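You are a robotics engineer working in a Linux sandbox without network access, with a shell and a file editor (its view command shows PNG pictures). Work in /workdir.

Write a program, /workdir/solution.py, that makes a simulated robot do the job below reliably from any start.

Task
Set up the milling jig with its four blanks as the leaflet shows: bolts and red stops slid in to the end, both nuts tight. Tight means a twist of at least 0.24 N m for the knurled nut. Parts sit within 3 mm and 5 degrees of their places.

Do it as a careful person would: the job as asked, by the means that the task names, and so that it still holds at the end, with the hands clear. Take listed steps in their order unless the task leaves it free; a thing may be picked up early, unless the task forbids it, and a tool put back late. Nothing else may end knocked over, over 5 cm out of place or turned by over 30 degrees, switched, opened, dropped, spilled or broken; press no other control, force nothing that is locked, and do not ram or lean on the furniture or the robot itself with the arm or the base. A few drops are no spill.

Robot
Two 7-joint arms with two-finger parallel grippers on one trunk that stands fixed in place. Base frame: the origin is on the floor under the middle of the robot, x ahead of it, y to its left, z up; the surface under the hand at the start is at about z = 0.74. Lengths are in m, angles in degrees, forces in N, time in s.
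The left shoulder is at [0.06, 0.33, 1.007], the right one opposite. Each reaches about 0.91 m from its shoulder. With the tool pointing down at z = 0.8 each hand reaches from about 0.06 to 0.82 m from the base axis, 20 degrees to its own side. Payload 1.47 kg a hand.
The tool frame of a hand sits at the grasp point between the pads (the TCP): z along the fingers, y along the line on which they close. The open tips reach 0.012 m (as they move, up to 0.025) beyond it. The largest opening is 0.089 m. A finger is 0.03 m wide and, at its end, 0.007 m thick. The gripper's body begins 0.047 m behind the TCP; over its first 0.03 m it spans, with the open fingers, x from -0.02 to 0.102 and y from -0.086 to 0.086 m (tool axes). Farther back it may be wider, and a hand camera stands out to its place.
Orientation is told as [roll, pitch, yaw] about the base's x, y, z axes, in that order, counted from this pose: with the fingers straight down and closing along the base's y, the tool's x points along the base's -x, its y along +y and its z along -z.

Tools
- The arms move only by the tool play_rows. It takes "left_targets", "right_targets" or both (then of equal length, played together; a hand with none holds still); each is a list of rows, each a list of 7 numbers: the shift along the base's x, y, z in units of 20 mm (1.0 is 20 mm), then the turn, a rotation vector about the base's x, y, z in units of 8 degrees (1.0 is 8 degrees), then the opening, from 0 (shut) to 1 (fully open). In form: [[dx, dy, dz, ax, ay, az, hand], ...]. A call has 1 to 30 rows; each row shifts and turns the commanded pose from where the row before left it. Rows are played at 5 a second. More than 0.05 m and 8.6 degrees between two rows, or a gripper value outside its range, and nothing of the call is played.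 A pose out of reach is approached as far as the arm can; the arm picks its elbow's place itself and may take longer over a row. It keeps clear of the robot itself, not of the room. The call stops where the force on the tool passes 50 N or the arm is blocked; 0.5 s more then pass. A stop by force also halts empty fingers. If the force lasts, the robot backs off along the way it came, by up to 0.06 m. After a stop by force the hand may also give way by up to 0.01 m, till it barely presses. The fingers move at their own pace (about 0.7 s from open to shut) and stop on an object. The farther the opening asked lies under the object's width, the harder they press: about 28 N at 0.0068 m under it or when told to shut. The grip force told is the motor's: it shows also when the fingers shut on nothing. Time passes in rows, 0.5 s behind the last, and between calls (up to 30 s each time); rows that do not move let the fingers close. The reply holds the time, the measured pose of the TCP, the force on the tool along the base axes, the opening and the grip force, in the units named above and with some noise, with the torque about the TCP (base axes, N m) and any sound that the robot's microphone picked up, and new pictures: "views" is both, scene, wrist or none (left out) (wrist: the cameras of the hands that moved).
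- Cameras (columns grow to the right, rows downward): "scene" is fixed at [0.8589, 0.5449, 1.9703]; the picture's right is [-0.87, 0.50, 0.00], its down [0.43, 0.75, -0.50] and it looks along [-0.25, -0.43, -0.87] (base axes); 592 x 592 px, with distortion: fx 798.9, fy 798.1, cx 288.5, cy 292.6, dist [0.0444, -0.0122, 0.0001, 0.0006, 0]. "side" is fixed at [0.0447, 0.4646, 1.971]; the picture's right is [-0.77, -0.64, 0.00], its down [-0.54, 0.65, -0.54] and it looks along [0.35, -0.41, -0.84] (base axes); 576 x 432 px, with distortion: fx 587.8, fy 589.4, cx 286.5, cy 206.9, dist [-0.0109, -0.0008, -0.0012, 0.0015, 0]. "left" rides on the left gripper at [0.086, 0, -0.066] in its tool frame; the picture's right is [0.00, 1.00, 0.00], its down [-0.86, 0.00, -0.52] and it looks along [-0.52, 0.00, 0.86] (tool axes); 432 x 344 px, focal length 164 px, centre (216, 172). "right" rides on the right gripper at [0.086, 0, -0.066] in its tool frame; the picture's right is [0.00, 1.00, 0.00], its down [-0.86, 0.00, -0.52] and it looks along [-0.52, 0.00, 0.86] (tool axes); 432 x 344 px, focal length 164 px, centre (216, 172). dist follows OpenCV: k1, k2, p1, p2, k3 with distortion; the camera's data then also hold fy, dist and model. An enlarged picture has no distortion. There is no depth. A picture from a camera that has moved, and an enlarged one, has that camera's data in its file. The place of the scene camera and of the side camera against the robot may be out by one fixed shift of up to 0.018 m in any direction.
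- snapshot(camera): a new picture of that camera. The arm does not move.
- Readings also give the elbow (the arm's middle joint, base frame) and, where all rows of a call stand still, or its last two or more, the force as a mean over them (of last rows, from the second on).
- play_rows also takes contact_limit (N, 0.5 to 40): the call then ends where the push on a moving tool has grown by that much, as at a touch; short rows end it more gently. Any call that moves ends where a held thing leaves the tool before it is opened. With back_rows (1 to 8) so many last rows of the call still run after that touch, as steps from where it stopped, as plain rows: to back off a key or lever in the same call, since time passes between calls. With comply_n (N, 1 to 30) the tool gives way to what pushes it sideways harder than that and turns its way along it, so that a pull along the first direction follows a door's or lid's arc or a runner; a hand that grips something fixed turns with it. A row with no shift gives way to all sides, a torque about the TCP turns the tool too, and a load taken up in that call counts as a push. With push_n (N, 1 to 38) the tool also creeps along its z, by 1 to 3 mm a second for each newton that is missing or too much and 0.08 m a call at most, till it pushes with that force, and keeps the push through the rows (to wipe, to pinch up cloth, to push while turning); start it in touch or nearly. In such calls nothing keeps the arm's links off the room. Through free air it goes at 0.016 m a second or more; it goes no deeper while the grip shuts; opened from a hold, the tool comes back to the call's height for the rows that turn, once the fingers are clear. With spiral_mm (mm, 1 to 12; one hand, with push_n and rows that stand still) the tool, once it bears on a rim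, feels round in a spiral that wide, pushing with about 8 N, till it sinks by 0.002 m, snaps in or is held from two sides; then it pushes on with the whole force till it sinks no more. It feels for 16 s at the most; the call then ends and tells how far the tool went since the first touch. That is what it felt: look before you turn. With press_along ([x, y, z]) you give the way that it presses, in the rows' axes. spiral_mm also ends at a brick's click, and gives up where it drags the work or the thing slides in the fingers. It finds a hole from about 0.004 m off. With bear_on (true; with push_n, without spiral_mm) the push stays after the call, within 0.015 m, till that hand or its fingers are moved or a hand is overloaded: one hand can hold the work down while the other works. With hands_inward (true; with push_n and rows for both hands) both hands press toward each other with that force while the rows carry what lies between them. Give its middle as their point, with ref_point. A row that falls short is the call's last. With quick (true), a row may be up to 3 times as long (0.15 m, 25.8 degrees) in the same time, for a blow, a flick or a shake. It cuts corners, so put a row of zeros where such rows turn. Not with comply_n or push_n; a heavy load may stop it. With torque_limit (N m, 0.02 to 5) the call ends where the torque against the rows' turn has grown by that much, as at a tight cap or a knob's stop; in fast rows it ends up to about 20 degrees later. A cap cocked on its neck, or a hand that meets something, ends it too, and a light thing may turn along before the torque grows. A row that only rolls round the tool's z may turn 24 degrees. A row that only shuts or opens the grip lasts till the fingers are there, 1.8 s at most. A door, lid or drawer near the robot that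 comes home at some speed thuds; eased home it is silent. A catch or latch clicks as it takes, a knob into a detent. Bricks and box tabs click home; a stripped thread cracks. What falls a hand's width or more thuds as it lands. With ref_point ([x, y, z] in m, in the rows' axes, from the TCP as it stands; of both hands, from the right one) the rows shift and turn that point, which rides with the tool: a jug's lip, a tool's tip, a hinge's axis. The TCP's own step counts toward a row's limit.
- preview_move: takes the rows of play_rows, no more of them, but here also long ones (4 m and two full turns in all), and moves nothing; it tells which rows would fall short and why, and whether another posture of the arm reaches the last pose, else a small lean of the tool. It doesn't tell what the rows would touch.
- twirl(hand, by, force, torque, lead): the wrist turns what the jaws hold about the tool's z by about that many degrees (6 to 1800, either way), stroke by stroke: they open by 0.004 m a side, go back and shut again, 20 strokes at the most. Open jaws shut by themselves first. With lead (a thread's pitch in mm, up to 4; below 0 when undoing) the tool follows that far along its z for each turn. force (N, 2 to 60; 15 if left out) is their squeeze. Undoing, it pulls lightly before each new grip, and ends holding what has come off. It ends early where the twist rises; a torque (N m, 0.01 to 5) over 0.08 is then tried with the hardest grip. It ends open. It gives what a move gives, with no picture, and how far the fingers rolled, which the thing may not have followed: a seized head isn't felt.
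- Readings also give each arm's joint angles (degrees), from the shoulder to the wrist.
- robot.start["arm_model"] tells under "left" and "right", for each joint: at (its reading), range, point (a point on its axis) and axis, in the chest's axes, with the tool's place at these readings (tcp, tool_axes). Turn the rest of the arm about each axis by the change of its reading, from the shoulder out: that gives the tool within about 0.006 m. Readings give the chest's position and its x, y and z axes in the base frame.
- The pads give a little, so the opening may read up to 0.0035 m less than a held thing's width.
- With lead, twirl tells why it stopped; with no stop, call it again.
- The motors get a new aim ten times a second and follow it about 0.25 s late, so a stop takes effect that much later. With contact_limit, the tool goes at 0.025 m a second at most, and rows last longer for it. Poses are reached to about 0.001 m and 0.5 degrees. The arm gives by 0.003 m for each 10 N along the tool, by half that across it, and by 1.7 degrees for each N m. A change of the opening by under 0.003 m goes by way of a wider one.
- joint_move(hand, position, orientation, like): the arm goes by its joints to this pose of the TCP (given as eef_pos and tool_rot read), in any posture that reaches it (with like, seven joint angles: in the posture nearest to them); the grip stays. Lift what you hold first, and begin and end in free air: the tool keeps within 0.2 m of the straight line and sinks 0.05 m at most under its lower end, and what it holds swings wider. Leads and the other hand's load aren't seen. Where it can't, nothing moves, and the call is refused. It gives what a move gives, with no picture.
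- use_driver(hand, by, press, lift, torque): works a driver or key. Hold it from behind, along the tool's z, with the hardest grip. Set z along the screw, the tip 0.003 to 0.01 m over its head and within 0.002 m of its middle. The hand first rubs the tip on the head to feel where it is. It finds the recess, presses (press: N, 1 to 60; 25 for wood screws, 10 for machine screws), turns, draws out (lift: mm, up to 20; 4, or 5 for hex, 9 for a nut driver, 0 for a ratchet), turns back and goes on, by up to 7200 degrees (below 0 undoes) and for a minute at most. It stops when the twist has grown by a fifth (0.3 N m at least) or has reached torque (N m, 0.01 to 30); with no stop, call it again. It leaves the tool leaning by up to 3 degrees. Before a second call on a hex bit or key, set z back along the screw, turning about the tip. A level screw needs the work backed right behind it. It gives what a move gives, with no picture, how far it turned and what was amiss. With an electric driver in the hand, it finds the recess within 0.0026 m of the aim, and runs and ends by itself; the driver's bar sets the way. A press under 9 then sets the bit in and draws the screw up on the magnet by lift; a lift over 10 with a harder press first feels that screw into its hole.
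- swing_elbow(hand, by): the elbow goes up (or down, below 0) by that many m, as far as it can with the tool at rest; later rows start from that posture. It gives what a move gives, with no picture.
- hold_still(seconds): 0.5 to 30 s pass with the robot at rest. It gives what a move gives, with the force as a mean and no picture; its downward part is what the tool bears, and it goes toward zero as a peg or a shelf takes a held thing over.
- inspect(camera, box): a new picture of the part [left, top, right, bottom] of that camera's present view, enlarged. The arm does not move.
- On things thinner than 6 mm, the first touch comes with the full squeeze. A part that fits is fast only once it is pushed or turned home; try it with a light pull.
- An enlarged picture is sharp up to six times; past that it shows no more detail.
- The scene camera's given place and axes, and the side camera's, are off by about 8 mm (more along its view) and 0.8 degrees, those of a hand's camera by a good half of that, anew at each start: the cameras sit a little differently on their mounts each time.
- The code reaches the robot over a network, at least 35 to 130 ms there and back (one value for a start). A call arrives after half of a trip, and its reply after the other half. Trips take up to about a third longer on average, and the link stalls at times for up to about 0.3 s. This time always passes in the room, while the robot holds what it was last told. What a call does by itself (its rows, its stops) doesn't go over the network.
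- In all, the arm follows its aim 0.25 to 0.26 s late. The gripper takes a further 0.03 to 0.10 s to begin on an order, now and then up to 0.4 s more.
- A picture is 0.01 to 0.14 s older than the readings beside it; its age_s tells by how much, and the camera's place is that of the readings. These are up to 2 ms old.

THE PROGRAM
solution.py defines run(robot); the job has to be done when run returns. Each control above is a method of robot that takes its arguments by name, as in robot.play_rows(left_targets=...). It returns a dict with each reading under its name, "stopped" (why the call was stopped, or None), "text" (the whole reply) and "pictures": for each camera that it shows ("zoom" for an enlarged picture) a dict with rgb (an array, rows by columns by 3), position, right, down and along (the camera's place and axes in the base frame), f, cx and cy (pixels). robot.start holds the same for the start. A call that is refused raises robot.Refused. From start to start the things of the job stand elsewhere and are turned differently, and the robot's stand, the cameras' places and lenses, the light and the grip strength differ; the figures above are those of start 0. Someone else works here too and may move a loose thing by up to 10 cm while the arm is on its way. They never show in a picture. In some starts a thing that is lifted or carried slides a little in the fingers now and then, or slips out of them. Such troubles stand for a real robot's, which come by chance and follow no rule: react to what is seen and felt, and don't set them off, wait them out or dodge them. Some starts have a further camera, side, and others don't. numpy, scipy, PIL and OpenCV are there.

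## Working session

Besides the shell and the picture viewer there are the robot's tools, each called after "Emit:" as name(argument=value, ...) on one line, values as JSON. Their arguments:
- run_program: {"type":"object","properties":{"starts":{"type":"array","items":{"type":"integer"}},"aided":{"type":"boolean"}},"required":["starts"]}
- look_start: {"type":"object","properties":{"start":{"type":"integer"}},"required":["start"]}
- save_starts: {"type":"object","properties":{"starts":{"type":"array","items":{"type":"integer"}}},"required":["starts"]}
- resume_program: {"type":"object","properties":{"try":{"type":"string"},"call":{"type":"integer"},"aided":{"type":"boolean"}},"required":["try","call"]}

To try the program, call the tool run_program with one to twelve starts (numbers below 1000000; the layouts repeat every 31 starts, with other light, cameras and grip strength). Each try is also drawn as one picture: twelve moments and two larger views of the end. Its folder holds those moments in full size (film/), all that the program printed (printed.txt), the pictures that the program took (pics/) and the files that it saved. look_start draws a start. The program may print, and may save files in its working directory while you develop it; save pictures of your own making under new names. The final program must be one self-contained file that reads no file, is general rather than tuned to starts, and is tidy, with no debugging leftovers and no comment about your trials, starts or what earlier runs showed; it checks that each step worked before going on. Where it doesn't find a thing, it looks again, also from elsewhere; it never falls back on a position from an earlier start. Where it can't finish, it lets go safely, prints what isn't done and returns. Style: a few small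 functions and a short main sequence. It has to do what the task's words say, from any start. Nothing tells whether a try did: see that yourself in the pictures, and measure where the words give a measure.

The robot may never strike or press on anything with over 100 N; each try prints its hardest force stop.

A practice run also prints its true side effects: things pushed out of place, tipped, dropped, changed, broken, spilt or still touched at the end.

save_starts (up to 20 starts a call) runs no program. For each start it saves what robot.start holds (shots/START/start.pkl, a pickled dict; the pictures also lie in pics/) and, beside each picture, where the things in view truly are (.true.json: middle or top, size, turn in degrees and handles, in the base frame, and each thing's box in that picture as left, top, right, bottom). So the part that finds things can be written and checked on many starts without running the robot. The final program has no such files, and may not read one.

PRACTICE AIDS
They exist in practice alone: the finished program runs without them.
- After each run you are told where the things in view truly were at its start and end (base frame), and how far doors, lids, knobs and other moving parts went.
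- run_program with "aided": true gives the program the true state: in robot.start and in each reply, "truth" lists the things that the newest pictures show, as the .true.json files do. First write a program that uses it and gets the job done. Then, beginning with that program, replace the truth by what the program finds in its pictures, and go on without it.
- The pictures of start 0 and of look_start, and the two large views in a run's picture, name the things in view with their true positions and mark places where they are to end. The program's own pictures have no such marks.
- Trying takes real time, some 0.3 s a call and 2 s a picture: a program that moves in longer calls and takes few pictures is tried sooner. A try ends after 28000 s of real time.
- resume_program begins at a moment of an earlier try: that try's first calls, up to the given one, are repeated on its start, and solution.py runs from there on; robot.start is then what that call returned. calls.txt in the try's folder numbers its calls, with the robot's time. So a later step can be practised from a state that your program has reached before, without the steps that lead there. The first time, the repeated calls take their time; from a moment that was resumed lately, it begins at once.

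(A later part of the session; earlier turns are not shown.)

```bash
cd /workdir; cat dev/logs.py dev/brief.py dev/load.py dev/t18.py dev/t9.py dev/topple.py dev/tbuild.sh dev/ed.py dev/show.py
```

```text
# ---- dev only
import pickle, time, os
np.set_printoptions(precision=4, suppress=True, linewidth=200)
LOG = []; T0 = time.time()
CLOCK = [0.0, 0]
def _fmt(a):
    if isinstance(a, (float, np.floating)): return "%.4g" % a
    if isinstance(a, (list, tuple)): return "[" + " ".join(_fmt(x) for x in a) + "]"
    return str(a)
def log2(*a):
    s = "%5.0f %4.0f %4.0f " % (CLOCK[0], time.time() - T0, time.process_time()) + " ".join(_fmt(x) for x in a)
    LOG.append(s)
    if os.environ.get("VERB"): print(s)
    else:
        with open("log.txt", "a") as f: f.write(s + "\n")
def log(*a):
    log2(*a)
    if not os.environ.get("VERB") and os.environ.get("SHOW"): print(LOG[-1])
def log_call(arm, control, options):
    r = arm.reply; CLOCK[0] = r["clock"]
    o = {k: (len(v) if k.endswith("targets") else v) for k, v in options.items() if k not in ("position", "orientation", "like")}
    p = arm.pose
    log2("      .", control, o, (p[:3, 3] * 1000).round(1), angles(p @ DOWN).round(1), "F", arm.read("ft_force"), "M", arm.read("moment"), "o", arm.opening, "j", arm.read("joint angles").round().astype(int), (r["stopped"] or "").replace("the twist at the wrist rose to the torque asked for", "TIGHT").replace("the force on the tool changed by as much as was asked; the commanded pose now lies on the row's line, as far along as the tool got", "TOUCH"))
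    extra = [l for l in r["text"].split("\n") if not l.startswith(("left_", "right_", "clock", "chest", "left joints allow", "right joints allow", "stopped in")) and l.strip()]
    extra = [l for l in extra if not l.startswith(("stopped: the twist",))]
    if extra: log2("        |", " | ".join(extra)[:500])
def draw(v, items, scale=2):
    im = cv2.resize((255 * (v.rgb[..., ::-1] / 255.) ** .7).astype(np.uint8), None, fx=scale, fy=scale, interpolation=cv2.INTER_CUBIC)
    for k, it in enumerate(items):
        for p in v.edges(*it)[1]:
            x, y = ((p + .5) * scale).astype(int); im[y, x] = ((0, 255, 0), (255, 0, 255), (0, 255, 255))[k % 3]
    return im
def vdict(v):
    return dict(arm=v.arm.name, rgb=v.rgb, f=v.f, centre=v.centre, told=v.told, opening=2 * v.fingers[0].low[1], mount=v.arm.mount, frame=v.arm.frame, wood=v.arm.wood)
def dump(tag, v, *items):
    CLOCK[1] += 1
    name = "d%03d_%s" % (CLOCK[1], tag)
    pass
    pickle.dump((vdict(v), [(i[0].name if i[0] not in (JIG_TOP, BOLT_END) else "jig_top" if i[0] is JIG_TOP else "bolt_end", i[1], [(o.shape.name, o.pose) for o in (i[2] if len(i) > 2 else [])]) for i in items]), open(name + ".pkl", "wb"))
    log2("      pic", name)
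KEEP = {}
RESUME = LIMIT = None
def describe(p):
    T = p.part.pose @ p.grasp; G = p.seat.pose @ at(yaw=p.turn) @ p.grasp
    return '%-6s %-5s room %4.1f from %s yaw %4.0f lean %2.0f w %.0f shift %.0f psi %3.0f -> %s yaw %4.0f psi %3.0f' % (p.part.shape.name, p.arm.name, p.room * 1000, p.part.pose[:2, 3].round(3), angles(T @ DOWN)[0], tilt(T @ DOWN), p.width * 1000, 1000 * norm((p.grasp @ at(z=tip_depth(p.width)))[:2, 3] - [p.part.shape.grip[0], 0]), p.arm.winding(T), p.seat.pose[:2, 3].round(3), angles(G @ DOWN)[0], p.arm.winding(G))
def save_state(b):
    t = max(a.reply["clock"] for a in b.arms)
    L = lambda X: [(k.shape.name, k.pose) for k in X]
    pickle.dump((b.jig, L(b.furniture), L(b.loose), L(b.mounted), [(a.mount, a.frame, a.wood, a.asked, a.bias) for a in b.arms]), open("state_%07.1f.pkl" % t, "wb"))
def load_state(b):
    if RESUME is None or b.arms[0].reply["clock"] < 1: return False
    b.jig, F, L, M, A = pickle.loads(RESUME)
    b.furniture, b.loose, b.mounted = ([Thing(globals()[n.upper()], p) for n, p in X] for X in (F, L, M))
    for a, x in zip(b.arms, A): a.mount, a.frame, a.wood, a.asked, a.bias = x
    b.arm = max(b.arms, key=lambda a: apart(a.pose, a.home))
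    return True
_survey, _seats, SKIP = survey, seats, [0]
def survey(bench):
    if load_state(bench): SKIP[0] = len(bench.mounted)
    else: _survey(bench)
def seats(jig):
    return _seats(jig)[SKIP[0]:LIMIT]
"""one line per move"""
import sys,glob,re
for r in sys.argv[1:]:
  for f in sorted(glob.glob(f'/workdir/runs/{r}*/log.txt')):
    print('==',f.split('/')[-2]); cur=''; surveyed=False; last=''
    num=lambda s:[float(x) for x in re.findall(r'-?\d+\.?\d*(?:e[-+]?\d+)?',s)]
    for l in open(f):
        t=l[:5].strip(); b=l[16:].strip(); w=b.split(' ')[0]
        if w=='PLAN':
            if cur.strip(): print(cur)
            m=re.match(r'PLAN (\w+) +(\w+) +room +(\S+) .*lean +(\d+) w (\d+) shift (\d+)',b)
            cur='%4s %-6s %s r%s L%s w%s s%s%s'%(t,m[1],m[2][0],m[3],m[4],m[5],m[6],b[b.index(' ASIDE'):] if 'ASIDE' in b else '')
        elif w=='measure': n=num(b); cur+=' |m %.1f,%.1f %.0fd q%.2f'%(n[0],n[1],n[3],n[4])
        elif w=='hold': n=num(b); cur+=' |h %.1f,%.1f,%.1f %.0f,%.0f,%.0f q%.2f/%.2f/%.2f'%tuple(n[:9])
        elif w=='SLID': cur+=' SLID(%.1f,%.1f,%.1f %.0f,%.0f,%.0f)'%tuple(last[6:12])
        elif w=='jig' and cur: n=num(b); cur+=' j%.1f q%.2f'%((n[0]**2+n[1]**2+n[2]**2)**.5,n[-1])
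        elif w=='bolt': n=num(b); cur+=' b%.1f,%.1f q%.2f'%(n[0],n[1],n[-1])
        elif w in('apron','slid','lowered','SPIRAL','set','pushed'): n=num(b); cur+=' %s %.1f,%.1f,%.1f'%(w[:3] if w!='SPIRAL' else w,*n[:3])
        elif b.startswith('| fingers'): cur+=' tw%d'%num(b)[0]
        elif b.startswith('. twirl'): cur+=' T' if 'TIGHT' in b else (' '+b[b.rindex(']')+1:].strip())
        elif w in('recognise','TROUBLE','moved','missing') or (w=='found' and surveyed) or (w=='|' ) or (b.startswith('. ') and 'stopped' in b and 'TOUCH' not in b):
            if cur.strip(): print(cur); cur='      '
            if w=='|' and b[:75]==last: continue
            last=b[:75]
            if w=='missing': surveyed=True
            print('%4s    !! %s'%(t,b[:230]))
    print(cur); print('end',l[:16])
import sys,pickle,json,glob,numpy as np,cv2,time
import types
S=types.ModuleType('S'); sys.modules['S']=S
src=''.join(open(f).read() for f in sorted(glob.glob('/workdir/src/[a-h]_*.py')))+open('/workdir/dev/logs.py').read()
exec(compile(src,'/workdir/_all.py','exec'),S.__dict__); open('/workdir/_all.py','w').write(src)
from S import *
np.set_printoptions(precision=4,suppress=True,linewidth=160)
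class FakeRobot:
    class Refused(Exception): pass
    def preview_move(self,**k): return {'text':'ok'}
    start={f'{n}_{k}':v for n in('left','right') for k,v in(('opening',.089),('eef_pos',[.4,0,1]),('tool_rot',[0,0,0]),('joint angles',[0,0,0,90,0,70,-150]))}
def mkview(d,arm,wide,opening=.089):
    v=View.__new__(View); v.arm=arm
    for k in('rgb','f','centre','told'): setattr(v,k,d[k])
    v.fingers=finger(d.get('opening',opening))+[PALM]
    sm=cv2.GaussianBlur(v.rgb.astype(np.float32),(0,0),.7)
    if wide: arm.wood=wood_colour(sm,arm.wood)
    v.image=sm/arm.wood; v.fields={}
    return v
def load(run):
    V,jig=pickle.load(open(glob.glob(f'/workdir/runs/{run}/views.pkl')[0],'rb'))
    b=Bench(FakeRobot()); arms={a.name:a for a in b.arms}
    return {k:[mkview(d,arms[d['arm']],not k.startswith('cal')) for d in vs] for k,vs in V.items()},b,arms
def truth(start):
    out={}
    for f in glob.glob(f'/workdir/shots/{start}/pics/*.true.json'):
        for t in json.load(open(f))['things']: out[(t['name'],tuple(t['centre']))]=t
    return list(out.values())
sys.path.insert(0,'/workdir/dev')
from mont import mont
"""plan_righting on random drops"""
from load import *
from t9 import from_state
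from scipy.spatial import KDTree
from collections import Counter
rng=np.random.default_rng(int(sys.argv[1])); N=int(sys.argv[2]); only=sys.argv[3:]
runs=sorted(glob.glob('/workdir/runs/020_*'))
res={}
def drop(b,part,rest):
    pts=KDTree(np.vstack([t.skin[:,:2] for t in b.things(part) if t.shape is not LEAFLET]))
    for k in range(200):
        pose=at(*(part.pose[:2,3]+rng.normal(0,.04,2)),0,rng.uniform(0,360))@rest.pose
        t=Thing(part.shape,pose)
        if pts.query(t.skin[:,:2])[0].min()>.004 and t.middle[0]>.29: return pose
for shape in PARTS:
  if only and shape.name not in only: continue
  for rest in shape.rests[1:]:
    out=[];t0=time.time()
    for n in range(N):
        while True:
            b=from_state(rng.choice(glob.glob(rng.choice(runs)+'/state_*')))
            if len(b.mounted)<19 and S._seats(b.jig)[len(b.mounted)].shape is shape and any(p.shape is shape for p in b.loose): break
        c=[p for p in b.loose if p.shape is shape]; part=c[rng.integers(len(c))]
        part.pose=drop(b,part,rest); steps=''; start=part.pose
        for k in range(4):
            if not part.toppled: break
            p=plan_righting(b,part)
            if p is None: steps+='X'; break
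            steps+='%s(%.0f>%.0f r%.0f)'%('U' if tilt(p.seat.pose)<tilt(part.pose)-1 else 'm',tilt(p.tool@DOWN),tilt(p.seat.pose@p.grasp@DOWN),p.room*1000)
            part.pose=p.seat.pose
            if 0<tilt(part.pose)<shape.settles+1: part.pose=at(*part.middle[:2],TABLE)
        if part.toppled: steps+=str(((Thing(shape,start).middle-b.jig[:3,3])[:2]).round(2))
        out.append(steps)
    print(shape.name,round(tilt(rest.pose)),'fail',sum('[' in s for s in out),'/',N,'%.1fs'%((time.time()-t0)/N),'\n   ','  '.join(out),flush=True)
from load import *
import os
def simulate(b,verbose=True):
    n=0;worst=1;t0=time.time()
    for seat in seats(b.jig)[len(b.mounted):]:
        for k in range(6):
            t=time.time()
            try: p=next_plan(b,seat)
            except Trouble as e: print('TROUBLE',e); return None
            n+=1
            worst=min(worst,p.room)
            if verbose or p.room<.003: print(describe(p),'' if p.seat is seat else 'ASIDE','%.1fs'%(time.time()-t))
            p.part.pose=p.seat.pose@at(yaw=p.turn)
            if p.seat is seat: b.loose.remove(p.part); b.mounted.append(seat); break
        else: print('LOOP'); return
    print('moves',n,'worst %.1f'%(worst*1000),'time %.0f'%(time.time()-t0)); return worst
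def from_state(f):
    b=Bench(FakeRobot()); b.jig,F,L,M,A=pickle.load(open(f,'rb'))
    b.furniture,b.loose,b.mounted=([Thing(getattr(S,n.upper()),p) for n,p in X] for X in(F,L,M))
    return b
if __name__=='__main__':
  for f in sys.argv[1:]:
    if 'state' in f: b=from_state(f)
    else:
      b=Bench(FakeRobot()); b.jig,F,L=pickle.load(open(f,'rb'))
      b.furniture,b.loose=([Thing(getattr(S,n.upper()),p) for n,p in X] for X in(F,L))
    simulate(b)

# ---- dev test: lay parts over, then let the recovery stand them up
def topple(bench, shape, rng):
    parts = [p for p in bench.loose if p.shape is shape and not p.toppled]
    plan = best_plan(bench, parts)
    if plan.room < .003: return False
    take(bench, plan); arm = plan.arm
    spots = [s for s in free_spots(bench, None, plan.part.pose)][:6]
    for k in range(200):
        s = spots[rng.integers(len(spots))] if spots and k > 60 else plan.part.pose
        lean = rng.uniform(*LEANS.get(shape.name, (45, 70)))
        tool = tool_at(s[0, 3], s[1, 3], TABLE + .15, rng.uniform(-180, 180), lean)
        low = raised(tool, TABLE + rng.uniform(.02, .04) - min(lowest(tool, arm.width).min(), apply(tool, arm.load.skin)[:, 2].min()))
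        pts = np.vstack([t.skin for t in bench.things()])
        if min(arm.slack(low), arm.slack(clear_over(arm, low)), arm.slack(in_front(clear_over(arm, low), bench.jig))) > .02 and clearance(low, arm.width, pts) > .01 and KDTree(pts[:, :2]).query(apply(low, arm.load.middle)[:2])[0] > .05 and reaches(bench, arm, low): break
    else:
        set_down(bench, plan_release(bench)); return False
    travel(bench, low); let_go(bench); bench.arm.play([arm.row()] * 10)
    return True
LEANS = {"nut": (50, 90), "clamp": (60, 90), "washer": (70, 90), "blank": (40, 90), "liner": (60, 90)}
def stand_up(bench, shape):
    if bench.missing(shape): raise Trouble("missing")
    for _ in range(5):
        part = next((p for p in bench.loose if p.toppled and p.shape is shape), None)
        if not part: return
        send_home(bench); save_state(bench)
        plan = plan_righting(bench, part)
        if not plan: log("TROUBLE", "=== NO PLAN", shape.name); return
        log("PLAN", describe(plan), "ASIDE", round(tilt(part.pose)), round(tilt(plan.seat.pose)), round(tilt(plan.seat.pose @ plan.grasp @ DOWN)))
        take(bench, plan); set_down(bench, plan)
        look_around(bench, 120)
def run(robot):
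    bench = Bench(robot); survey(bench)
    rng = np.random.default_rng(int(bench.jig[0, 3] * 1e4) + SEED)
    for name in ORDER:
        shape = globals()[name.upper()]
        log("TROUBLE", "=== TEST", name)
        try:
            if not topple(bench, shape, rng): log("TROUBLE", "skip"); continue
        except Trouble as t:
            log("TROUBLE", "in topple", t)
        try:
            free_hand(bench); look_around(bench, 120)
            dump("landed", bench.arm.look(), *[(p.shape, p.pose) for p in bench.loose if p.toppled])
            persist(bench, stand_up, shape)
            log("TROUBLE", "=== OK", name)
        except Trouble as t:
            log("TROUBLE", "=== FAILED", name, t); print("FAILED", name, t)
            if bench.missing(shape): shape.count -= bench.missing(shape)
    park(bench)
#!/bin/bash
# tbuild.sh seed "order"
cd /workdir; ./build.sh && cat dev/topple.py >> solution.py && echo "SEED=$1; ORDER='$2'.split()" >> solution.py
def sub(f,a,b,n=1):
    f='/workdir/'+f; s=open(f).read(); assert s.count(a)>=1,(f,a); open(f,'w').write(s.replace(a,b) if n==0 else s.replace(a,b,n))
def between(f,a,b,new):
    f='/workdir/'+f; s=open(f).read(); i=s.index(a); j=s.index(b,i) if b else len(s); open(f,'w').write(s[:i]+new+s[j:])
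"""show.py cols scale files.pkl... : overlays"""
from load import *
def loadd(f):
    d,items=pickle.load(open(f,'rb'))
    a=Arm(FakeRobot(),d['arm']); a.mount,a.frame,a.wood=d['mount'],d['frame'],d['wood']
    sh=lambda n:getattr(S,n.upper())
    return mkview(d,a,False),[(sh(n),p,[Thing(sh(m),q) for m,q in o]) for n,p,o in items]
if __name__=='__main__':
    ims=[]
    for f in sys.argv[3:]:
        v,items=loadd(f); im=draw(v,items,int(sys.argv[2]))
        cv2.putText(im,f.split('/')[-1][:-4],(4,14),0,.5,(255,255,255)); ims.append(im)
    mont(ims,int(sys.argv[1]),'/workdir/pics/m.png')
```

```bash
cd /workdir; python dev/brief.py 024_start46 | head -30; grep -n "PLAN\|slid to\|apron\|play_rows" runs/024_start46/log.txt | sed -n 20,70p | cut -c1-260
```

```text
== 024_start46
  78    !! missing []
  78 bolt   r r7.0 L0 w10 s0 |m -0.7,-0.0 1d q0.75 |h -0.1,-0.6,-0.0 -0,0,0 q0.58/0.53/0.45 j0.5 q0.82 apr 0.1,-0.1,-0.2 sli 0.4,0.6,0.0 |m 0.0,-0.1 12d q0.71
 147 bolt   r r7.0 L0 w10 s0 |m -0.5,0.1 -1d q0.77 |h -0.2,0.2,-0.9 -0,-0,-0 q0.57/0.57/0.46 j0.3 q0.84 apr 0.3,-0.3,0.7 sli -70.6,0.5,1.6 sli -66.3,1.0,3.6 sli -63.0,0.5,3.1
 196    !! TROUBLE a bolt slipped out of the right hand
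 210    !! recognise bolt [ 0.3565 -0.0097  0.7474] 93 -0.5252 [-0.004167 0.0215 0.05945]
 226    !! recognise bolt [ 0.4478 -0.0294  0.7474] 93 -108.8 [0.156 0.2043 0.2255]
 248    !! recognise bolt [0.3564 0.0271 0.7474] 93 -1.165 [0.01197 0.04625 0.08268]
 283    !! recognise bolt [ 0.4387 -0.0187  0.7895] 0 122.6 [0.1516 0.0474 0.08112]
 435    !! recognise bolt [ 0.3668 -0.6092  0.7496] 96 -178.1 [0.06097 0.1399 0.1209]
 464    !! recognise bolt [ 0.5927 -0.6081  0.7474] 93 91.35 [0.06275 0.1355 0.1691]
 501    !! recognise bolt [0.8178 0.5783 0.7474] 93 2.053 [0.176 0.215 0.2279]
 544    !! recognise bolt [0.2319 0.2424 0.7496] 96 89.5 [0.05325 0.1394 0.118]
 574    !! recognise bolt [0.844  0.5506 0.7474] 93 178.8 [0.008467 0.2166 0.2273]
 574    !! missing [[bolt 1]]
 574    !! TROUBLE no bolt stands ready
 596    !! recognise bolt [0.8714 0.5716 0.7496] 96 94.74 [0.08787 0.2438 0.2391]
 610    !! recognise bolt [0.8959 0.4868 0.7474] 93 89.33 [0.198 0.2305 0.2306]
 636    !! recognise bolt [0.8178 0.5771 0.7474] 93 1.921 [0.05567 0.1904 0.2425]
 688    !! recognise bolt [0.3133 0.7004 0.7496] 96 -179.9 [0.07705 0.1558 0.1413]
 750    !! recognise bolt [ 0.4466 -0.0479  0.7496] 96 15.03 [0.1123 0.1507 0.1394]
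 780    !! recognise bolt [ 0.4436 -0.0474  0.7496] 96 11.7 [0.1443 0.256 0.219]
 811    !! recognise bolt [ 0.4442 -0.0283  0.7496] 96 162.7 [0.1711 0.1749 0.15]
 835    !! recognise bolt [ 0.4567 -0.0326  0.7496] 96 167.1 [0.1031 0.1694 0.1582]
 888    !! recognise bolt [ 0.2378 -0.3677  0.7496] 96 89.29 [0.09009 0.1351 0.1223]
 919    !! recognise bolt [ 0.5918 -0.6079  0.7474] 93 91.61 [0.07305 0.1256 0.1265]
 950    !! recognise bolt [ 0.4453 -0.6316  0.7474] 93 95.93 [0.07858 0.1248 0.1286]
 981    !! recognise bolt [ 0.2341 -0.1846  0.7474] 93 0.1836 [0.09114 0.1448 0.2123]
 981    !! missing [[bolt 1]]
 981    !! TROUBLE no bolt stands ready
50:   69   97   11       . play_rows {'right_targets': 14} [571.  -31.2 898.4] [179.8  15.1   0.1] F [ 0.2 -0.5  0.1] M [ 0.   -0.01  0.  ] o 0.0887 j [ 95  63 -86 103  65  66  -4] 
52:   73  101   11       . play_rows {'right_targets': 14} [578.6  -5.7 897.2] [-90.1   0.1  -0. ] F [-0.7 -0.5  0.4] M [-0.01  0.01 -0.02] o 0.0887 j [ 76  54 -70  82  51  79 -85] 
64:   78  126   16       . play_rows {'right_targets': 3} [576.8  -8.4 959.2] [-90.    0.1  -0.1] F [0.6 0.6 0.2] M [-0.01  0.01  0.04] o 0.0887 j [ 76  50 -72  77  47  86 -82] 
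140:   78  259   42 PLAN bolt   right room  7.0 from [ 0.667 -0.179] yaw -167 lean  0 w 10 shift 0 psi 178 -> [0.588 0.14 ] yaw -169 psi 148 
141:  106  273   42       . play_rows {'right_targets': 3} [575.4  -8.8 984.4] [-90.    0.1  -0.1] F [ 0.2 -0.3 -0.3] M [-0.03 -0.01  0.01] o 0.0887 j [ 75  48 -73  74  46  88 -81] 
144:  112  277   42       . play_rows {'right_targets': 12} [ 668.  -178.5  911. ] [-167.2   -0.3    0. ] F [ 0.   0.4 -0.1] M [0.   0.   0.01] o 0.0195 j [ 24  34 -14  79   8  68  -3] 
147:  114  284   43       . play_rows {'right_targets': 2} [ 667.5 -178.4  912.9] [-167.1    0.1   -0.3] F [-0.2  0.2 -0.3] M [ 0.03 -0.01 -0.02] o 0.0195 j [ 24  34 -14  80   9  67  -3] 
149:  115  285   43       . play_rows {'right_targets': 2} [ 665.  -179.   883.2] [-167.1    0.1   -0.3] F [ 0.1  0.  -0.8] M [-0.02 -0.02 -0.01] o 0.0195 j [ 24  35 -14  83   9  63  -4] 
153:  117  289   44       . play_rows {'right_targets': 2} [ 665.8 -179.9  870.6] [-166.6    0.2    0.1] F [0.1 0.7 0. ] M [-0.03  0.   -0.01] o 0.0195 j [ 24  35 -13  84   9  61  -4] 
155:  122  292   44       . play_rows {'right_targets': 19, 'contact_limit': 3} [ 666.  -178.5  797.6] [-166.6    0.2    0.1] F [-0.8 -0.4  0. ] M [ 0.01  0.01 -0.01] o 0.0195 j [ 23  41 -12  88  10  52  -4] 
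157:  124  294   44       . play_rows {'right_targets': 1} [ 666.7 -178.2  797.9] [-166.6    0.2    0.1] F [ 0.1 -0.5  0.6] M [-0.02  0.06 -0.01] o 0.01 j [ 23  41 -12  87  10  52  -4] 
159:  128  297   44       . play_rows {'right_targets': 16} [506.8 140.1 941.8] [-169.8    0.2    0.3] F [-0.4  0.2 -0.7] M [ 0.02  0.03 -0.01] o 0.01 j [51 39 -7 66  4 76 35] 
161:  129  299   44       . play_rows {'right_targets': 3} [510.1 137.9 881.1] [-169.8    0.2    0.3] F [ 0.1  0.5 -0.7] M [ 0.01 -0.04 -0.02] o 0.01 j [50 41 -6 72  4 67 34] 
176:  133  307   47       . play_rows {'right_targets': 3} [509.4 138.4 822.1] [-169.2    0.3    0.1] F [-0.1 -0.3 -1. ] M [ 0.03 -0.03  0.03] o 0.01 j [52 44 -8 77  6 59 33] 
178:  135  310   47       . play_rows {'right_targets': 10, 'contact_limit': 2.5} [510.6 137.8 817.2] [-169.2    0.3    0.1] F [-0.8 -0.6  0. ] M [ 0.03 -0.03  0.  ] o 0.01 j [51 45 -8 77  6 59 33] stopped in row 8 (right hand): TOUCH
180:  135  310   47    apron [ 0.1403 -0.0625 -0.1857]
181:  137  312   47       . play_rows {'right_targets': 5} [510.3 138.2 817.1] [-169.2    0.4    0.1] F [ 1.5 -0.9  1.9] M [-0.03  0.03 -0.02] o 0.01 j [51 45 -8 77  6 59 33] 
183:  144  319   47       . play_rows {'right_targets': 19, 'contact_limit': 7} [588.8 139.7 817.4] [-169.1   -0.2    0.1] F [-1.1 -1.  -0.2] M [ 0.04 -0.02 -0.04] o 0.01 j [44 63 -7 44  6 74 29] stopped in row 19 (right hand): TOUCH
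185:  144  319   47    slid to [0.3519 0.6015 0.0147]
186:  145  320   47       . play_rows {'right_targets': 1} [589.5 138.8 816.5] [-169.1    0.4    0.3] F [-0.1 -0.1  0.1] M [-0.01  0.01 -0.02] o 0.0198 j [45 62 -7 46  6 72 29] 
188:  147  322   47       . play_rows {'right_targets': 5} [589.3 137.4 909.7] [-169.2    0.7    0.2] F [ 0.1 -0.1 -0.5] M [ 0.   -0.01  0.01] o 0.0198 j [41 64  4 27 -4 88 32] 
192:  147  324   48 PLAN bolt   right room  7.0 from [ 0.587 -0.272] yaw -169 lean  0 w 10 shift 0 psi 183 -> [ 0.59 -0.04] yaw -179 psi 151 
193:  151  326   48       . play_rows {'right_targets': 12} [ 590.2 -270.3  914.7] [-169.3    0.2    0.1] F [-0.3  0.2  0.2] M [ 0.   -0.03  0.01] o 0.0198 j [ 13  14  -7 107   2  58  -5] 
196:  153  330   49       . play_rows {'right_targets': 2} [ 588.8 -271.4  911.9] [-169.3    0.2    0.1] F [0.3 0.3 0. ] M [ 0.    0.01 -0.01] o 0.0198 j [ 13  14  -7 108   2  58  -5] 
198:  154  332   49       . play_rows {'right_targets': 2} [ 588.3 -272.   883.8] [-169.3    0.2    0.1] F [ 0.7 -0.5 -0.2] M [0.02 0.02 0.01] o 0.0198 j [ 13  16  -7 110   2  53  -5] 
202:  156  334   50       . play_rows {'right_targets': 2} [ 587.9 -272.2  866.9] [-170.3   -0.1    0.1] F [-0.8  0.2  0. ] M [ 0.01 -0.04  0.  ] o 0.0198 j [ 13  18  -7 111   3  51  -5] 
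204:  161  338   50       . play_rows {'right_targets': 18, 'contact_limit': 3} [ 587.  -271.5  799.4] [-170.2   -0.     0.1] F [ 0.5 -0.1  0.3] M [-0.04  0.04 -0.01] o 0.0198 j [ 12  24  -6 114   4  42  -5] 
206:  162  340   50       . play_rows {'right_targets': 1} [ 586.7 -271.7  799.1] [-170.2   -0.     0.1] F [0.3 1.2 1.3] M [-0.03  0.   -0.01] o 0.0103 j [ 12  24  -6 114   4  42  -5] 
208:  165  343   50       . play_rows {'right_targets': 13} [508.6 -42.5 944.2] [-179.2    0.1    0.1] F [-1.  -0.2 -1.4] M [ 0.03  0.01 -0.01] o 0.0103 j [ 29  13   4 104  -1  63  33] 
210:  166  344   50       . play_rows {'right_targets': 3} [510.  -44.7 884.1] [-179.2    0.1    0.2] F [-0.1  0.3 -1.2] M [-0.01 -0.03  0.01] o 0.0103 j [ 29  17   4 109  -2  54  33] 
225:  171  354   53       . play_rows {'right_targets': 3} [512.8 -44.4 827.5] [-179.2    0.1    0.1] F [-0.4 -0.3 -1.2] M [-0.01 -0.02 -0.01] o 0.0103 j [ 32  22   1 111  -1  46  33] 
227:  173  356   53       . play_rows {'right_targets': 10, 'contact_limit': 2.5} [510.8 -40.4 819.1] [-179.2    0.1    0.1] F [0.6 0.3 0.6] M [0.07 0.03 0.01] o 0.0103 j [ 32  23   1 112  -1  45  33] stopped in row 7 (right hand): TOUCH
229:  173  356   53    apron [ 0.2891 -0.2586  0.725 ]
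230:  175  358   53       . play_rows {'right_targets': 5} [510.3 -39.6 819.1] [-179.2    0.1    0.1] F [-1.6 -0.7  3.6] M [-0.04  0.07  0.02] o 0.0103 j [ 32  24   1 112  -1  45  33] 
232:  177  361   53       . play_rows {'right_targets': 19, 'contact_limit': 7} [518.9 -39.8 820. ] [-179.2   -0.1    0.3] F [ 0.  -1.2  1.2] M [-0.06 -0.01 -0.03] o 0.0103 j [ 32  25   1 109  -1  46  33] stopped in row 9 (right hand): TOUCH
234:  177  361   53    slid to [-70.5704   0.4995   1.6354]
235:  179  363   53       . play_rows {'right_targets': 6, 'contact_limit': 20} [510.7 -39.4 820.7] [-179.2   -0.2    0.2] F [ 0.9  0.5 -0.2] M [-0.01  0.02  0.02] o 0.0103 j [ 32  24   1 111  -1  46  33] 
237:  181  365   53       . play_rows {'right_targets': 5} [510.7 -39.7 821. ] [-179.2   -0.1    0.1] F [0.6 0.9 1.6] M [ 0.05  0.   -0.04] o 0.0103 j [ 32  23   1 111  -1  46  33] 
239:  184  369   53       . play_rows {'right_targets': 19, 'contact_limit': 7} [523.2 -39.3 822. ] [-179.1   -0.2    0.2] F [ 0.  -1.   3.8] M [-0.07  0.02  0.02] o 0.0095 j [ 31  25   1 108  -1  47  32] stopped in row 10 (right hand): TOUCH
241:  184  369   53    slid to [-66.2786   1.0458   3.6408]
242:  187  372   53       . play_rows {'right_targets': 9, 'contact_limit': 20} [510.5 -40.  821.2] [-179.    -0.2    0.1] F [1. 0. 2.] M [-0.01 -0.1  -0.01] o 0.0095 j [ 32  23   1 111  -1  46  33] 
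244:  189  373   53       . play_rows {'right_targets': 5} [511.1 -39.2 819.9] [-179.    -0.3    0.1] F [-0.4  0.2  2.3] M [-0.03  0.06  0.02] o 0.0095 j [ 32  24   1 111   0  46  33] 
246:  192  376   53       . play_rows {'right_targets': 19, 'contact_limit': 7} [526.5 -39.8 821.5] [-178.9   -0.4    0.4] F [ 0.2 -1.   3. ] M [-0.05 -0.03 -0.02] o 0.0099 j [ 31  26   1 107  -1  48  32] stopped in row 10 (right hand): TOUCH
248:  192  376   53    slid to [-62.9717   0.4812   3.1451]
249:  194  380   53       . play_rows {'right_targets': 11, 'contact_limit': 20} [509.8 -40.5 821.7] [-178.9    0.1    0.1] F [ 1.5 -0.6  2.3] M [-0.06 -0.09 -0.01] o 0.0099 j [ 32  23   1 112  -1  45  33] 
251:  196  382   53       . play_rows {'right_targets': 5} [508.7 -41.2 819.9] [-178.9   -0.3    0.4] F [-0.3 -0.1 -0.7] M [ 0.01 -0.02  0.  ] o 0.0001 j [ 32  23   1 112  -1  46  33] 
255:  198  384   53       . play_rows {'right_targets': 1} [508.7 -41.2 820. ] [-178.9   -0.3    0.4] F [1.1 0.2 0.2] M [ 0.01  0.   -0.03] o 0.01 j [ 32  23   1 112  -1  46  33] 
257:  200  385   53       . play_rows {'right_targets': 6} [506.7 -41.2 944.9] [-178.9   -0.3    0.4] F [ 0.  -0.2  0.1] M [ 0.01 -0.03  0.01] o 0.01 j [ 31  13   2 103  -1  64  33] 
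262:  205  394   56       . play_rows {'right_targets': 7} [348.  -31.7 928.1] [146.6   0.2  -0. ] F [-0.2 -0.4 -0.4] M [ 0.01 -0.03 -0.03] o 0.01 j [ 38  -7   8 131   1  56  79] 
264:  210  399   56       . play_rows {'right_targets': 22} [348.9 -32.6 930.8] [-53.6  -0.2  -0.2] F [ 0.1 -0.4 -0.3] M [0.04 0.01 0.  ] o 0.01 j [ 46  -7   0 131   0  57 -80] 
269:  221  418   65       . play_rows {'right_targets': 5} [471.3 -41.5 930.2] [-63.9  -0.    0.1] F [-0.2 -0.8  0.5] M [ 0.07 -0.03  0.  ] o 0.01 j [ 39   8  -4 113   1  59 -81] 
```

```bash
cd /workdir; grep -n "twirl\|fingers rolled\|joint_move\|TROUBLE" runs/024_start38/log.txt | cut -c1-330 | tail -50
```

```text
1230: 1171 1662  193         | fingers rolled: 774.0 | strokes: 7
1233: 1184 1677  193       . twirl {'hand': 'left', 'by': 1800, 'force': 15, 'torque': 0.35, 'lead': np.float64(1.5)} [640.2 134.9 875.8] [164.9  -0.2  -0. ] F [-0.3 -0.2  1. ] M [-0.05  0.02  0.01] o 0.0522 j [15 32  4 88 -2 61  4] TIGHT
1234: 1184 1677  193         | fingers rolled: 1.0 | strokes: 2
1295: 1264 1763  195       . twirl {'hand': 'right', 'by': 400, 'force': 15, 'torque': 0.35, 'lead': np.float64(1.5)} [640.6 -44.9 881.8] [160.5  -0.5   0.3] F [ 0.   1.2 -0.5] M [ 0.02 -0.01  0.03] o 0.0533 j [21 41  9 72 -6 68 49] 
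1296: 1264 1763  195         | fingers rolled: 400.0 | strokes: 4
1318: 1351 1851  195       . twirl {'hand': 'right', 'by': 1800, 'force': 15, 'torque': 0.35, 'lead': np.float64(1.5)} [640.2 -45.4 871.1] [39.8  0.2  1.1] F [ 0.2  0.3 -0.5] M [ 0.06 -0.01  0.03] o 0.0541 j [ 39  42 -20  74  16  67 158] 
1319: 1351 1851  195         | fingers rolled: 1070.0 | strokes: 7
1322: 1422 1933  195       . twirl {'hand': 'right', 'by': 1800, 'force': 15, 'torque': 0.35, 'lead': np.float64(1.5)} [639.9 -44.5 872.1] [73.6  0.7  0.3] F [-0.8  0.1  0.7] M [ 0.01 -0.02  0.02] o 0.0545 j [ 36  42 -15  73  10  67 128] TIGHT
1323: 1422 1933  195         | fingers rolled: 866.0 | strokes: 7
1326: 1487 2014  195       . twirl {'hand': 'right', 'by': 1800, 'force': 15, 'torque': 0.35, 'lead': np.float64(1.5)} [639.4 -44.7 875.9] [119.3  -0.9   0.1] F [-0.4  0.  -0.1] M [ 0.   -0.02  0.01] o 0.0527 j [31 40 -6 74  5 66 84] 
1327: 1487 2014  195         | fingers rolled: 556.0 | strokes: 7
1330: 1552 2086  195       . twirl {'hand': 'right', 'by': 1800, 'force': 15, 'torque': 0.35, 'lead': np.float64(1.5)} [639.4 -44.5 874.6] [-66.    0.2   0.1] F [-0.4 -0.2  0. ] M [-0.01 -0.03 -0.01] o 0.0541 j [ 10  42  24  74 -17  67 -78] TIGHT
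1331: 1552 2086  195         | fingers rolled: 535.0 | strokes: 7
1334: 1612 2155  195       . twirl {'hand': 'right', 'by': 1800, 'force': 15, 'torque': 0.35, 'lead': np.float64(1.5)} [638.2 -44.9 876.6] [ 0.  -0.7 -0.4] F [-0.3  0.3  0. ] M [ 0.03 -0.02  0.04] o 0.0531 j [  67   84 -101   71   88  102  176] 
1335: 1612 2155  195         | fingers rolled: 500.0 | strokes: 7
1338: 1675 2237  195       . twirl {'hand': 'right', 'by': 1800, 'force': 15, 'torque': 0.35, 'lead': np.float64(1.5)} [639.4 -45.1 876.5] [ 0.  -0.3  0.1] F [-0.1  0.5  0.2] M [ 0.03  0.01 -0.01] o 0.054 j [ 67  75 -90  70  76  94 176] 
1339: 1675 2237  195         | fingers rolled: 160.0 | strokes: 7
1342: 1702 2265  195       . twirl {'hand': 'right', 'by': 1800, 'force': 15, 'torque': 0.35, 'lead': np.float64(1.5)} [639.3 -45.1 876.6] [-0.2 -0.4  0.1] F [ 0.5 -0.3 -1. ] M [ 0.   -0.02 -0.03] o 0.0354 j [ 67  76 -90  71  77  94 176] the arm has no room for the strokes
1343: 1702 2265  195         | fingers rolled: 2.0 | strokes: 5 | stopped: the arm has no room for the strokes
1344: 1702 2265  195 TROUBLE a nut doesn't get tight
1353: 1707 2277  195       . joint_move {'hand': 'right'} [582.1 -85.6 831.3] [ 84.9 -17.4  24.8] F [ 0.7 -0.5  0.5] M [0.03 0.   0.02] o 0.044 j [ 42  51 -41  76  51  91  86] stopped (right hand): the force on the tool passed its limit at 50 N (the readings are from after the stop); the commanded pose is now the measured one
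1386: 1807 2421  196       . twirl {'hand': 'right', 'by': 1800, 'force': 15, 'torque': 0.35, 'lead': np.float64(1.5)} [640.1 -45.  877.5] [-161.3   -0.1   -0.1] F [-0.1  1.2  0.4] M [-0.02  0.   -0.03] o 0.0537 j [27 40  0 74  0 66  8] 
1387: 1807 2421  196         | stops so far: 1, the hardest at 50 N | fingers rolled: 612.0 | strokes: 10
1391: 1879 2504  196       . twirl {'hand': 'right', 'by': 1800, 'force': 15, 'torque': 0.35, 'lead': np.float64(1.5)} [640.  -46.6 877. ] [38.9  0.1  0.3] F [-0.3 -0.4 -0.5] M [-0.02  0.   -0.01] o 0.0531 j [ 42  42 -23  74  17  67 159] 
1392: 1879 2504  196         | stops so far: 1, the hardest at 50 N | fingers rolled: 880.0 | strokes: 9
1396: 1948 2585  196       . twirl {'hand': 'right', 'by': 1800, 'force': 15, 'torque': 0.35, 'lead': np.float64(1.5)} [639.5 -44.9 879.2] [40.4  0.1  0.1] F [-0.4  0.  -0.6] M [-0.04 -0.02  0.01] o 0.0536 j [ 41  42 -21  74  15  67 158] 
1397: 1948 2585  196         | stops so far: 1, the hardest at 50 N | fingers rolled: 900.0 | strokes: 6
1401: 2012 2677  196       . twirl {'hand': 'right', 'by': 1800, 'force': 15, 'torque': 0.35, 'lead': np.float64(1.5)} [639.6 -44.6 878.1] [42.  -0.7 -0.4] F [ 0.  -0.4 -0.2] M [ 0.02  0.01 -0.02] o 0.0536 j [ 41  41 -20  75  15  66 157] 
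1402: 2012 2677  196         | stops so far: 1, the hardest at 50 N | fingers rolled: 540.0 | strokes: 7
1406: 2080 2800  196       . twirl {'hand': 'right', 'by': 1800, 'force': 15, 'torque': 0.35, 'lead': np.float64(1.5)} [639.6 -44.8 876.5] [42.3 -0.4 -0.1] F [ 0.1  0.1 -0.3] M [0.03 0.01 0.01] o 0.0536 j [ 40  42 -20  75  15  66 157] 
1407: 2080 2800  196         | stops so far: 1, the hardest at 50 N | fingers rolled: 720.0 | strokes: 7
1411: 2140 2909  196       . twirl {'hand': 'right', 'by': 1800, 'force': 15, 'torque': 0.35, 'lead': np.float64(1.5)} [639.6 -44.  876.1] [-80.8  -0.   -0.3] F [ 0.8  0.6 -0.5] M [0.01 0.01 0.02] o 0.0524 j [ 12  42  21  74 -15  67 -64] 
1412: 2140 2909  196         | stops so far: 1, the hardest at 50 N | fingers rolled: 300.0 | strokes: 7
1416: 2208 3043  196       . twirl {'hand': 'right', 'by': 1800, 'force': 15, 'torque': 0.35, 'lead': np.float64(1.5)} [639.7 -44.7 878. ] [-111.     0.4   -0.3] F [-0.4  0.1 -0.3] M [-0.01  0.01  0.02] o 0.0524 j [ 16  41  16  74 -11  66 -37] 
1417: 2208 3043  196         | stops so far: 1, the hardest at 50 N | fingers rolled: 540.0 | strokes: 9
1418: 2208 3043  196 TROUBLE a nut doesn't get tight
1449: 2271 3155  196       . twirl {'hand': 'right', 'by': 1800, 'force': 15, 'torque': 0.35, 'lead': np.float64(1.5)} [639.7 -44.8 875.1] [91.2  0.2 -0.1] F [0.4 0.2 0. ] M [-0.02  0.05  0.03] o 0.0541 j [ 35  41 -12  75   8  66 111] TIGHT
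1450: 2271 3155  196         | stops so far: 1, the hardest at 50 N | fingers rolled: 317.0 | strokes: 5
1454: 2339 3269  196       . twirl {'hand': 'right', 'by': 1800, 'force': 15, 'torque': 0.35, 'lead': np.float64(1.5)} [638.7 -45.2 875.1] [-171.3   -0.3    0.2] F [-0.7 -0.2  0.1] M [ 0.01 -0.03  0.01] o 0.0537 j [24 40  5 74 -3 66 20] 
1455: 2339 3269  196         | stops so far: 1, the hardest at 50 N | fingers rolled: 502.0 | strokes: 8
1459: 2407 3394  197       . twirl {'hand': 'right', 'by': 1800, 'force': 15, 'torque': 0.35, 'lead': np.float64(1.5)} [639.4 -45.2 877.3] [5.5 0.3 0.5] F [ 0.  -0.2  0.2] M [0.02 0.01 0.02] o 0.0523 j [ 64  62 -69  71  56  82 175] 
1460: 2407 3394  197         | stops so far: 1, the hardest at 50 N | fingers rolled: 690.0 | strokes: 8
1464: 2468 3494  197       . twirl {'hand': 'right', 'by': 1800, 'force': 15, 'torque': 0.35, 'lead': np.float64(1.5)} [638.7 -46.  877.3] [23.1  0.2 -0.1] F [-0.7  0.2  0.7] M [0.03 0.01 0.02] o 0.0537 j [ 49  45 -34  74  25  69 170] 
1465: 2468 3494  197         | stops so far: 1, the hardest at 50 N | fingers rolled: 521.0 | strokes: 7
1469: 2531 3595  197       . twirl {'hand': 'right', 'by': 1800, 'force': 15, 'torque': 0.35, 'lead': np.float64(1.5)} [639.2 -45.2 877.8] [31.9 -0.  -0.1] F [ 0.2 -0.2 -0.6] M [-0.04  0.01 -0.03] o 0.0548 j [ 44  43 -26  74  19  68 165] 
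1470: 2531 3595  197         | stops so far: 1, the hardest at 50 N | fingers rolled: 591.0 | strokes: 6
1474: 2609 3701  197       . twirl {'hand': 'right', 'by': 1800, 'force': 15, 'torque': 0.35, 'lead': np.float64(1.5)} [639.3 -45.3 875.4] [119.3   0.6   0.2] F [-0.1  0.6  0.4] M [-0.02  0.06  0.06] o 0.0527 j [32 40 -8 74  5 66 85] TIGHT
1475: 2609 3701  197         | stops so far: 1, the hardest at 50 N | fingers rolled: 625.0 | strokes: 8
1479: 2676 3788  197       . twirl {'hand': 'right', 'by': 1800, 'force': 15, 'torque': 0.35, 'lead': np.float64(1.5)} [639.4 -44.8 877.5] [-92.9   0.   -0.2] F [0.6 0.  0.3] M [-0.01  0.01  0.  ] o 0.0541 j [ 14  42  19  74 -13  67 -54] TIGHT
1480: 2676 3788  197         | stops so far: 1, the hardest at 50 N | fingers rolled: 569.0 | strokes: 7
```

```bash
cd /workdir; ls runs/024_start38 | grep -v "^d[0-9]\|^state" ; cat runs/024_start38/printed.txt | tail -30 | cut -c1-400; grep -h "turns too hard" -r runs/*/log.txt | cut -c1-420 | head -20
```

```text
calls.txt
film
film.png
log.txt
pics
printed.txt
solution.py
views.pkl
Trouble: a liner has been moved
Trouble: a nut doesn't get tight
Trouble: a nut doesn't get tight
The jig is set up.
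  793 1096   80       . twirl {'hand': 'right', 'by': 1800, 'force': 15, 'torque': 0.35, 'lead': 1.5} [587.5 -63.3 872.6] [42.3 -0.2  0.1] F [-0.5  0.2 -0.5] M [-0.03  0.02  0.01] o 0.0541 j [ 46  31 -24  93  15  58 156] it turns too hard, or the strokes slip, at about 0.34 N m
  793 1096   80         | fingers rolled: 699.0 | strokes: 6 | stopped: it turns too hard, or the strokes slip, at about 0.34 N m
  783 1175   67       . twirl {'hand': 'left', 'by': 1800, 'force': 15, 'torque': 0.35, 'lead': np.float64(1.5)} [585.1 189.7 872.9] [-4.1 -0.9 -0.1] F [0.4 0.8 0.2] M [-0.01  0.    0.  ] o 0.0519 j [ -14   23   32  107  -15   53 -159] it turns too hard, or the strokes slip, at about 0.32 N m
  783 1175   67         | fingers rolled: 680.0 | strokes: 6 | stopped: it turns too hard, or the strokes slip, at about 0.32 N m
 1014 1446  136       . twirl {'hand': 'left', 'by': 1800, 'force': 15, 'torque': 0.35, 'lead': np.float64(1.5)} [594.5 190.7 874.4] [29.  -0.5 -0.1] F [ 0.   0.7 -0.1] M [ 0.01 -0.01 -0.01] o 0.0542 j [ -10   22   28  106  -13   54 -127] it turns too hard, or the strokes slip, at about 0.33 N m
 1014 1446  136         | fingers rolled: 680.0 | strokes: 6 | stopped: it turns too hard, or the strokes slip, at about 0.33 N m
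  964 1438  127       . twirl {'hand': 'right', 'by': 1800, 'force': 15, 'torque': 0.35, 'lead': np.float64(1.5)} [590.9  92.9 873.1] [65.4 -0.3 -0.4] F [ 0.6  0.6 -0.3] M [0.02 0.01 0.  ] o 0.053 j [ 48  48 -16  64  12  70 148] it turns too hard, or the strokes slip, at about 0.32 N m
  964 1438  127         | fingers rolled: 680.0 | strokes: 6 | stopped: it turns too hard, or the strokes slip, at about 0.32 N m
```

```bash
cd /workdir; for r in runs/02[04]_start*; do echo -n "$(basename $r): "; grep -A1 "\. twirl" $r/log.txt | awk '/twirl/{t=($0~/TIGHT/)?"T":(($0~/too hard/)?"H":""); h=($0~/left/)?"L":"R"} /fingers rolled/{match($0,/fingers rolled: [-0-9.]+/); a=substr($0,RSTART+16,RLENGTH-16); match($0,/strokes: [0-9]+/); s=substr($0,RSTART+9,RLENGTH-9); printf "%s%d/%d%s ",h,a,s,t}'; echo; done | cut -c1-260; grep -h "grip_force\|grip force" runs/024_start38/calls.txt | head -3; head -5 runs/024_start38/calls.txt | cut -c1-300
```

```text
020_start0: R400/4 R1070/7 R723/7T R1/2T R400/4 R1060/7 R723/7T R1/2T 
020_start10: 
020_start11: R400/4 R1070/7 R724/7T R2/2T R400/3 R1060/7 R748/7T R1/2T 
020_start12: R400/4 R1090/7 R728/7T R1/2T R400/4 R1060/7 R738/7T R1/2T 
020_start13: R400/4 R1070/7 R748/7T R1/2T R400/4 R1060/7 R724/7T R1/2T 
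020_start14: R400/4 R1080/7 R728/7T R1/2T R400/4 R1060/7 R748/7T R2/2T 
020_start15: L400/4 L1060/7 L754/7T L1/2T R400/4 R1080/7 R723/7T R1/2T 
020_start2: L400/4 L1090/7 L680/6H L1/2T L1/2T R400/4 R1060/7 R774/7T R1/2T 
020_start5: 
020_start7: 
020_start8: L400/4 L1090/7 L724/7T L1/2T R400/4 R1080/7 R724/7T R1/2T 
020_start9: 
024_start32: L400/4 L1090/7 L724/7T L1/2T R400/4 R1080/7 R724/7T R2/2T 
024_start34: 
024_start35: R400/4 R1060/7 R748/7T R1/2T R400/4 R1070/7 R748/7T R1/2T 
024_start36: R400/4 R1060/7 R724/7T R1/2T R400/4 R1060/7 R748/7T R1/2T 
024_start37: R400/4 R1070/7 R738/8T R1/2T R400/4 R1060/7 R749/7T R1/2T 
024_start38: L400/4 L1060/7 L774/7T L1/2T R400/4 R1070/7 R866/7T R556/7 R535/7T R500/7 R160/7 R2/5 R612/10 R880/9 R900/6 R540/7 R720/7 R300/7 R540/9 R317/5T R502/8 R690/8 R521/7 R591/6 R625/8T R569/7T 
024_start39: L400/4 L1090/7 L723/7T L1/2T R400/4 R1070/7 R748/7T R1/2T 
024_start40: L400/4 L1090/7 L680/6H L1/2T L1/2T R400/4 R1070/7 R748/7T R1/2T 
024_start41: R400/4 R1070/7 R680/6H R2/2T R1/2T 
024_start43: R400/4 R1090/7 R743/7T R1/2T R400/4 R1060/7 R748/7T R1/2T 
024_start45: R400/4 R1060/7 R748/7T R1/2T R400/4 R1060/7 R724/7T R1/2T 
024_start46: 
1 6.8 s play_rows
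2 8.4 s play_rows
3 11.8 s play_rows
4 11.9 s snapshot
5 14.1 s play_rows
```

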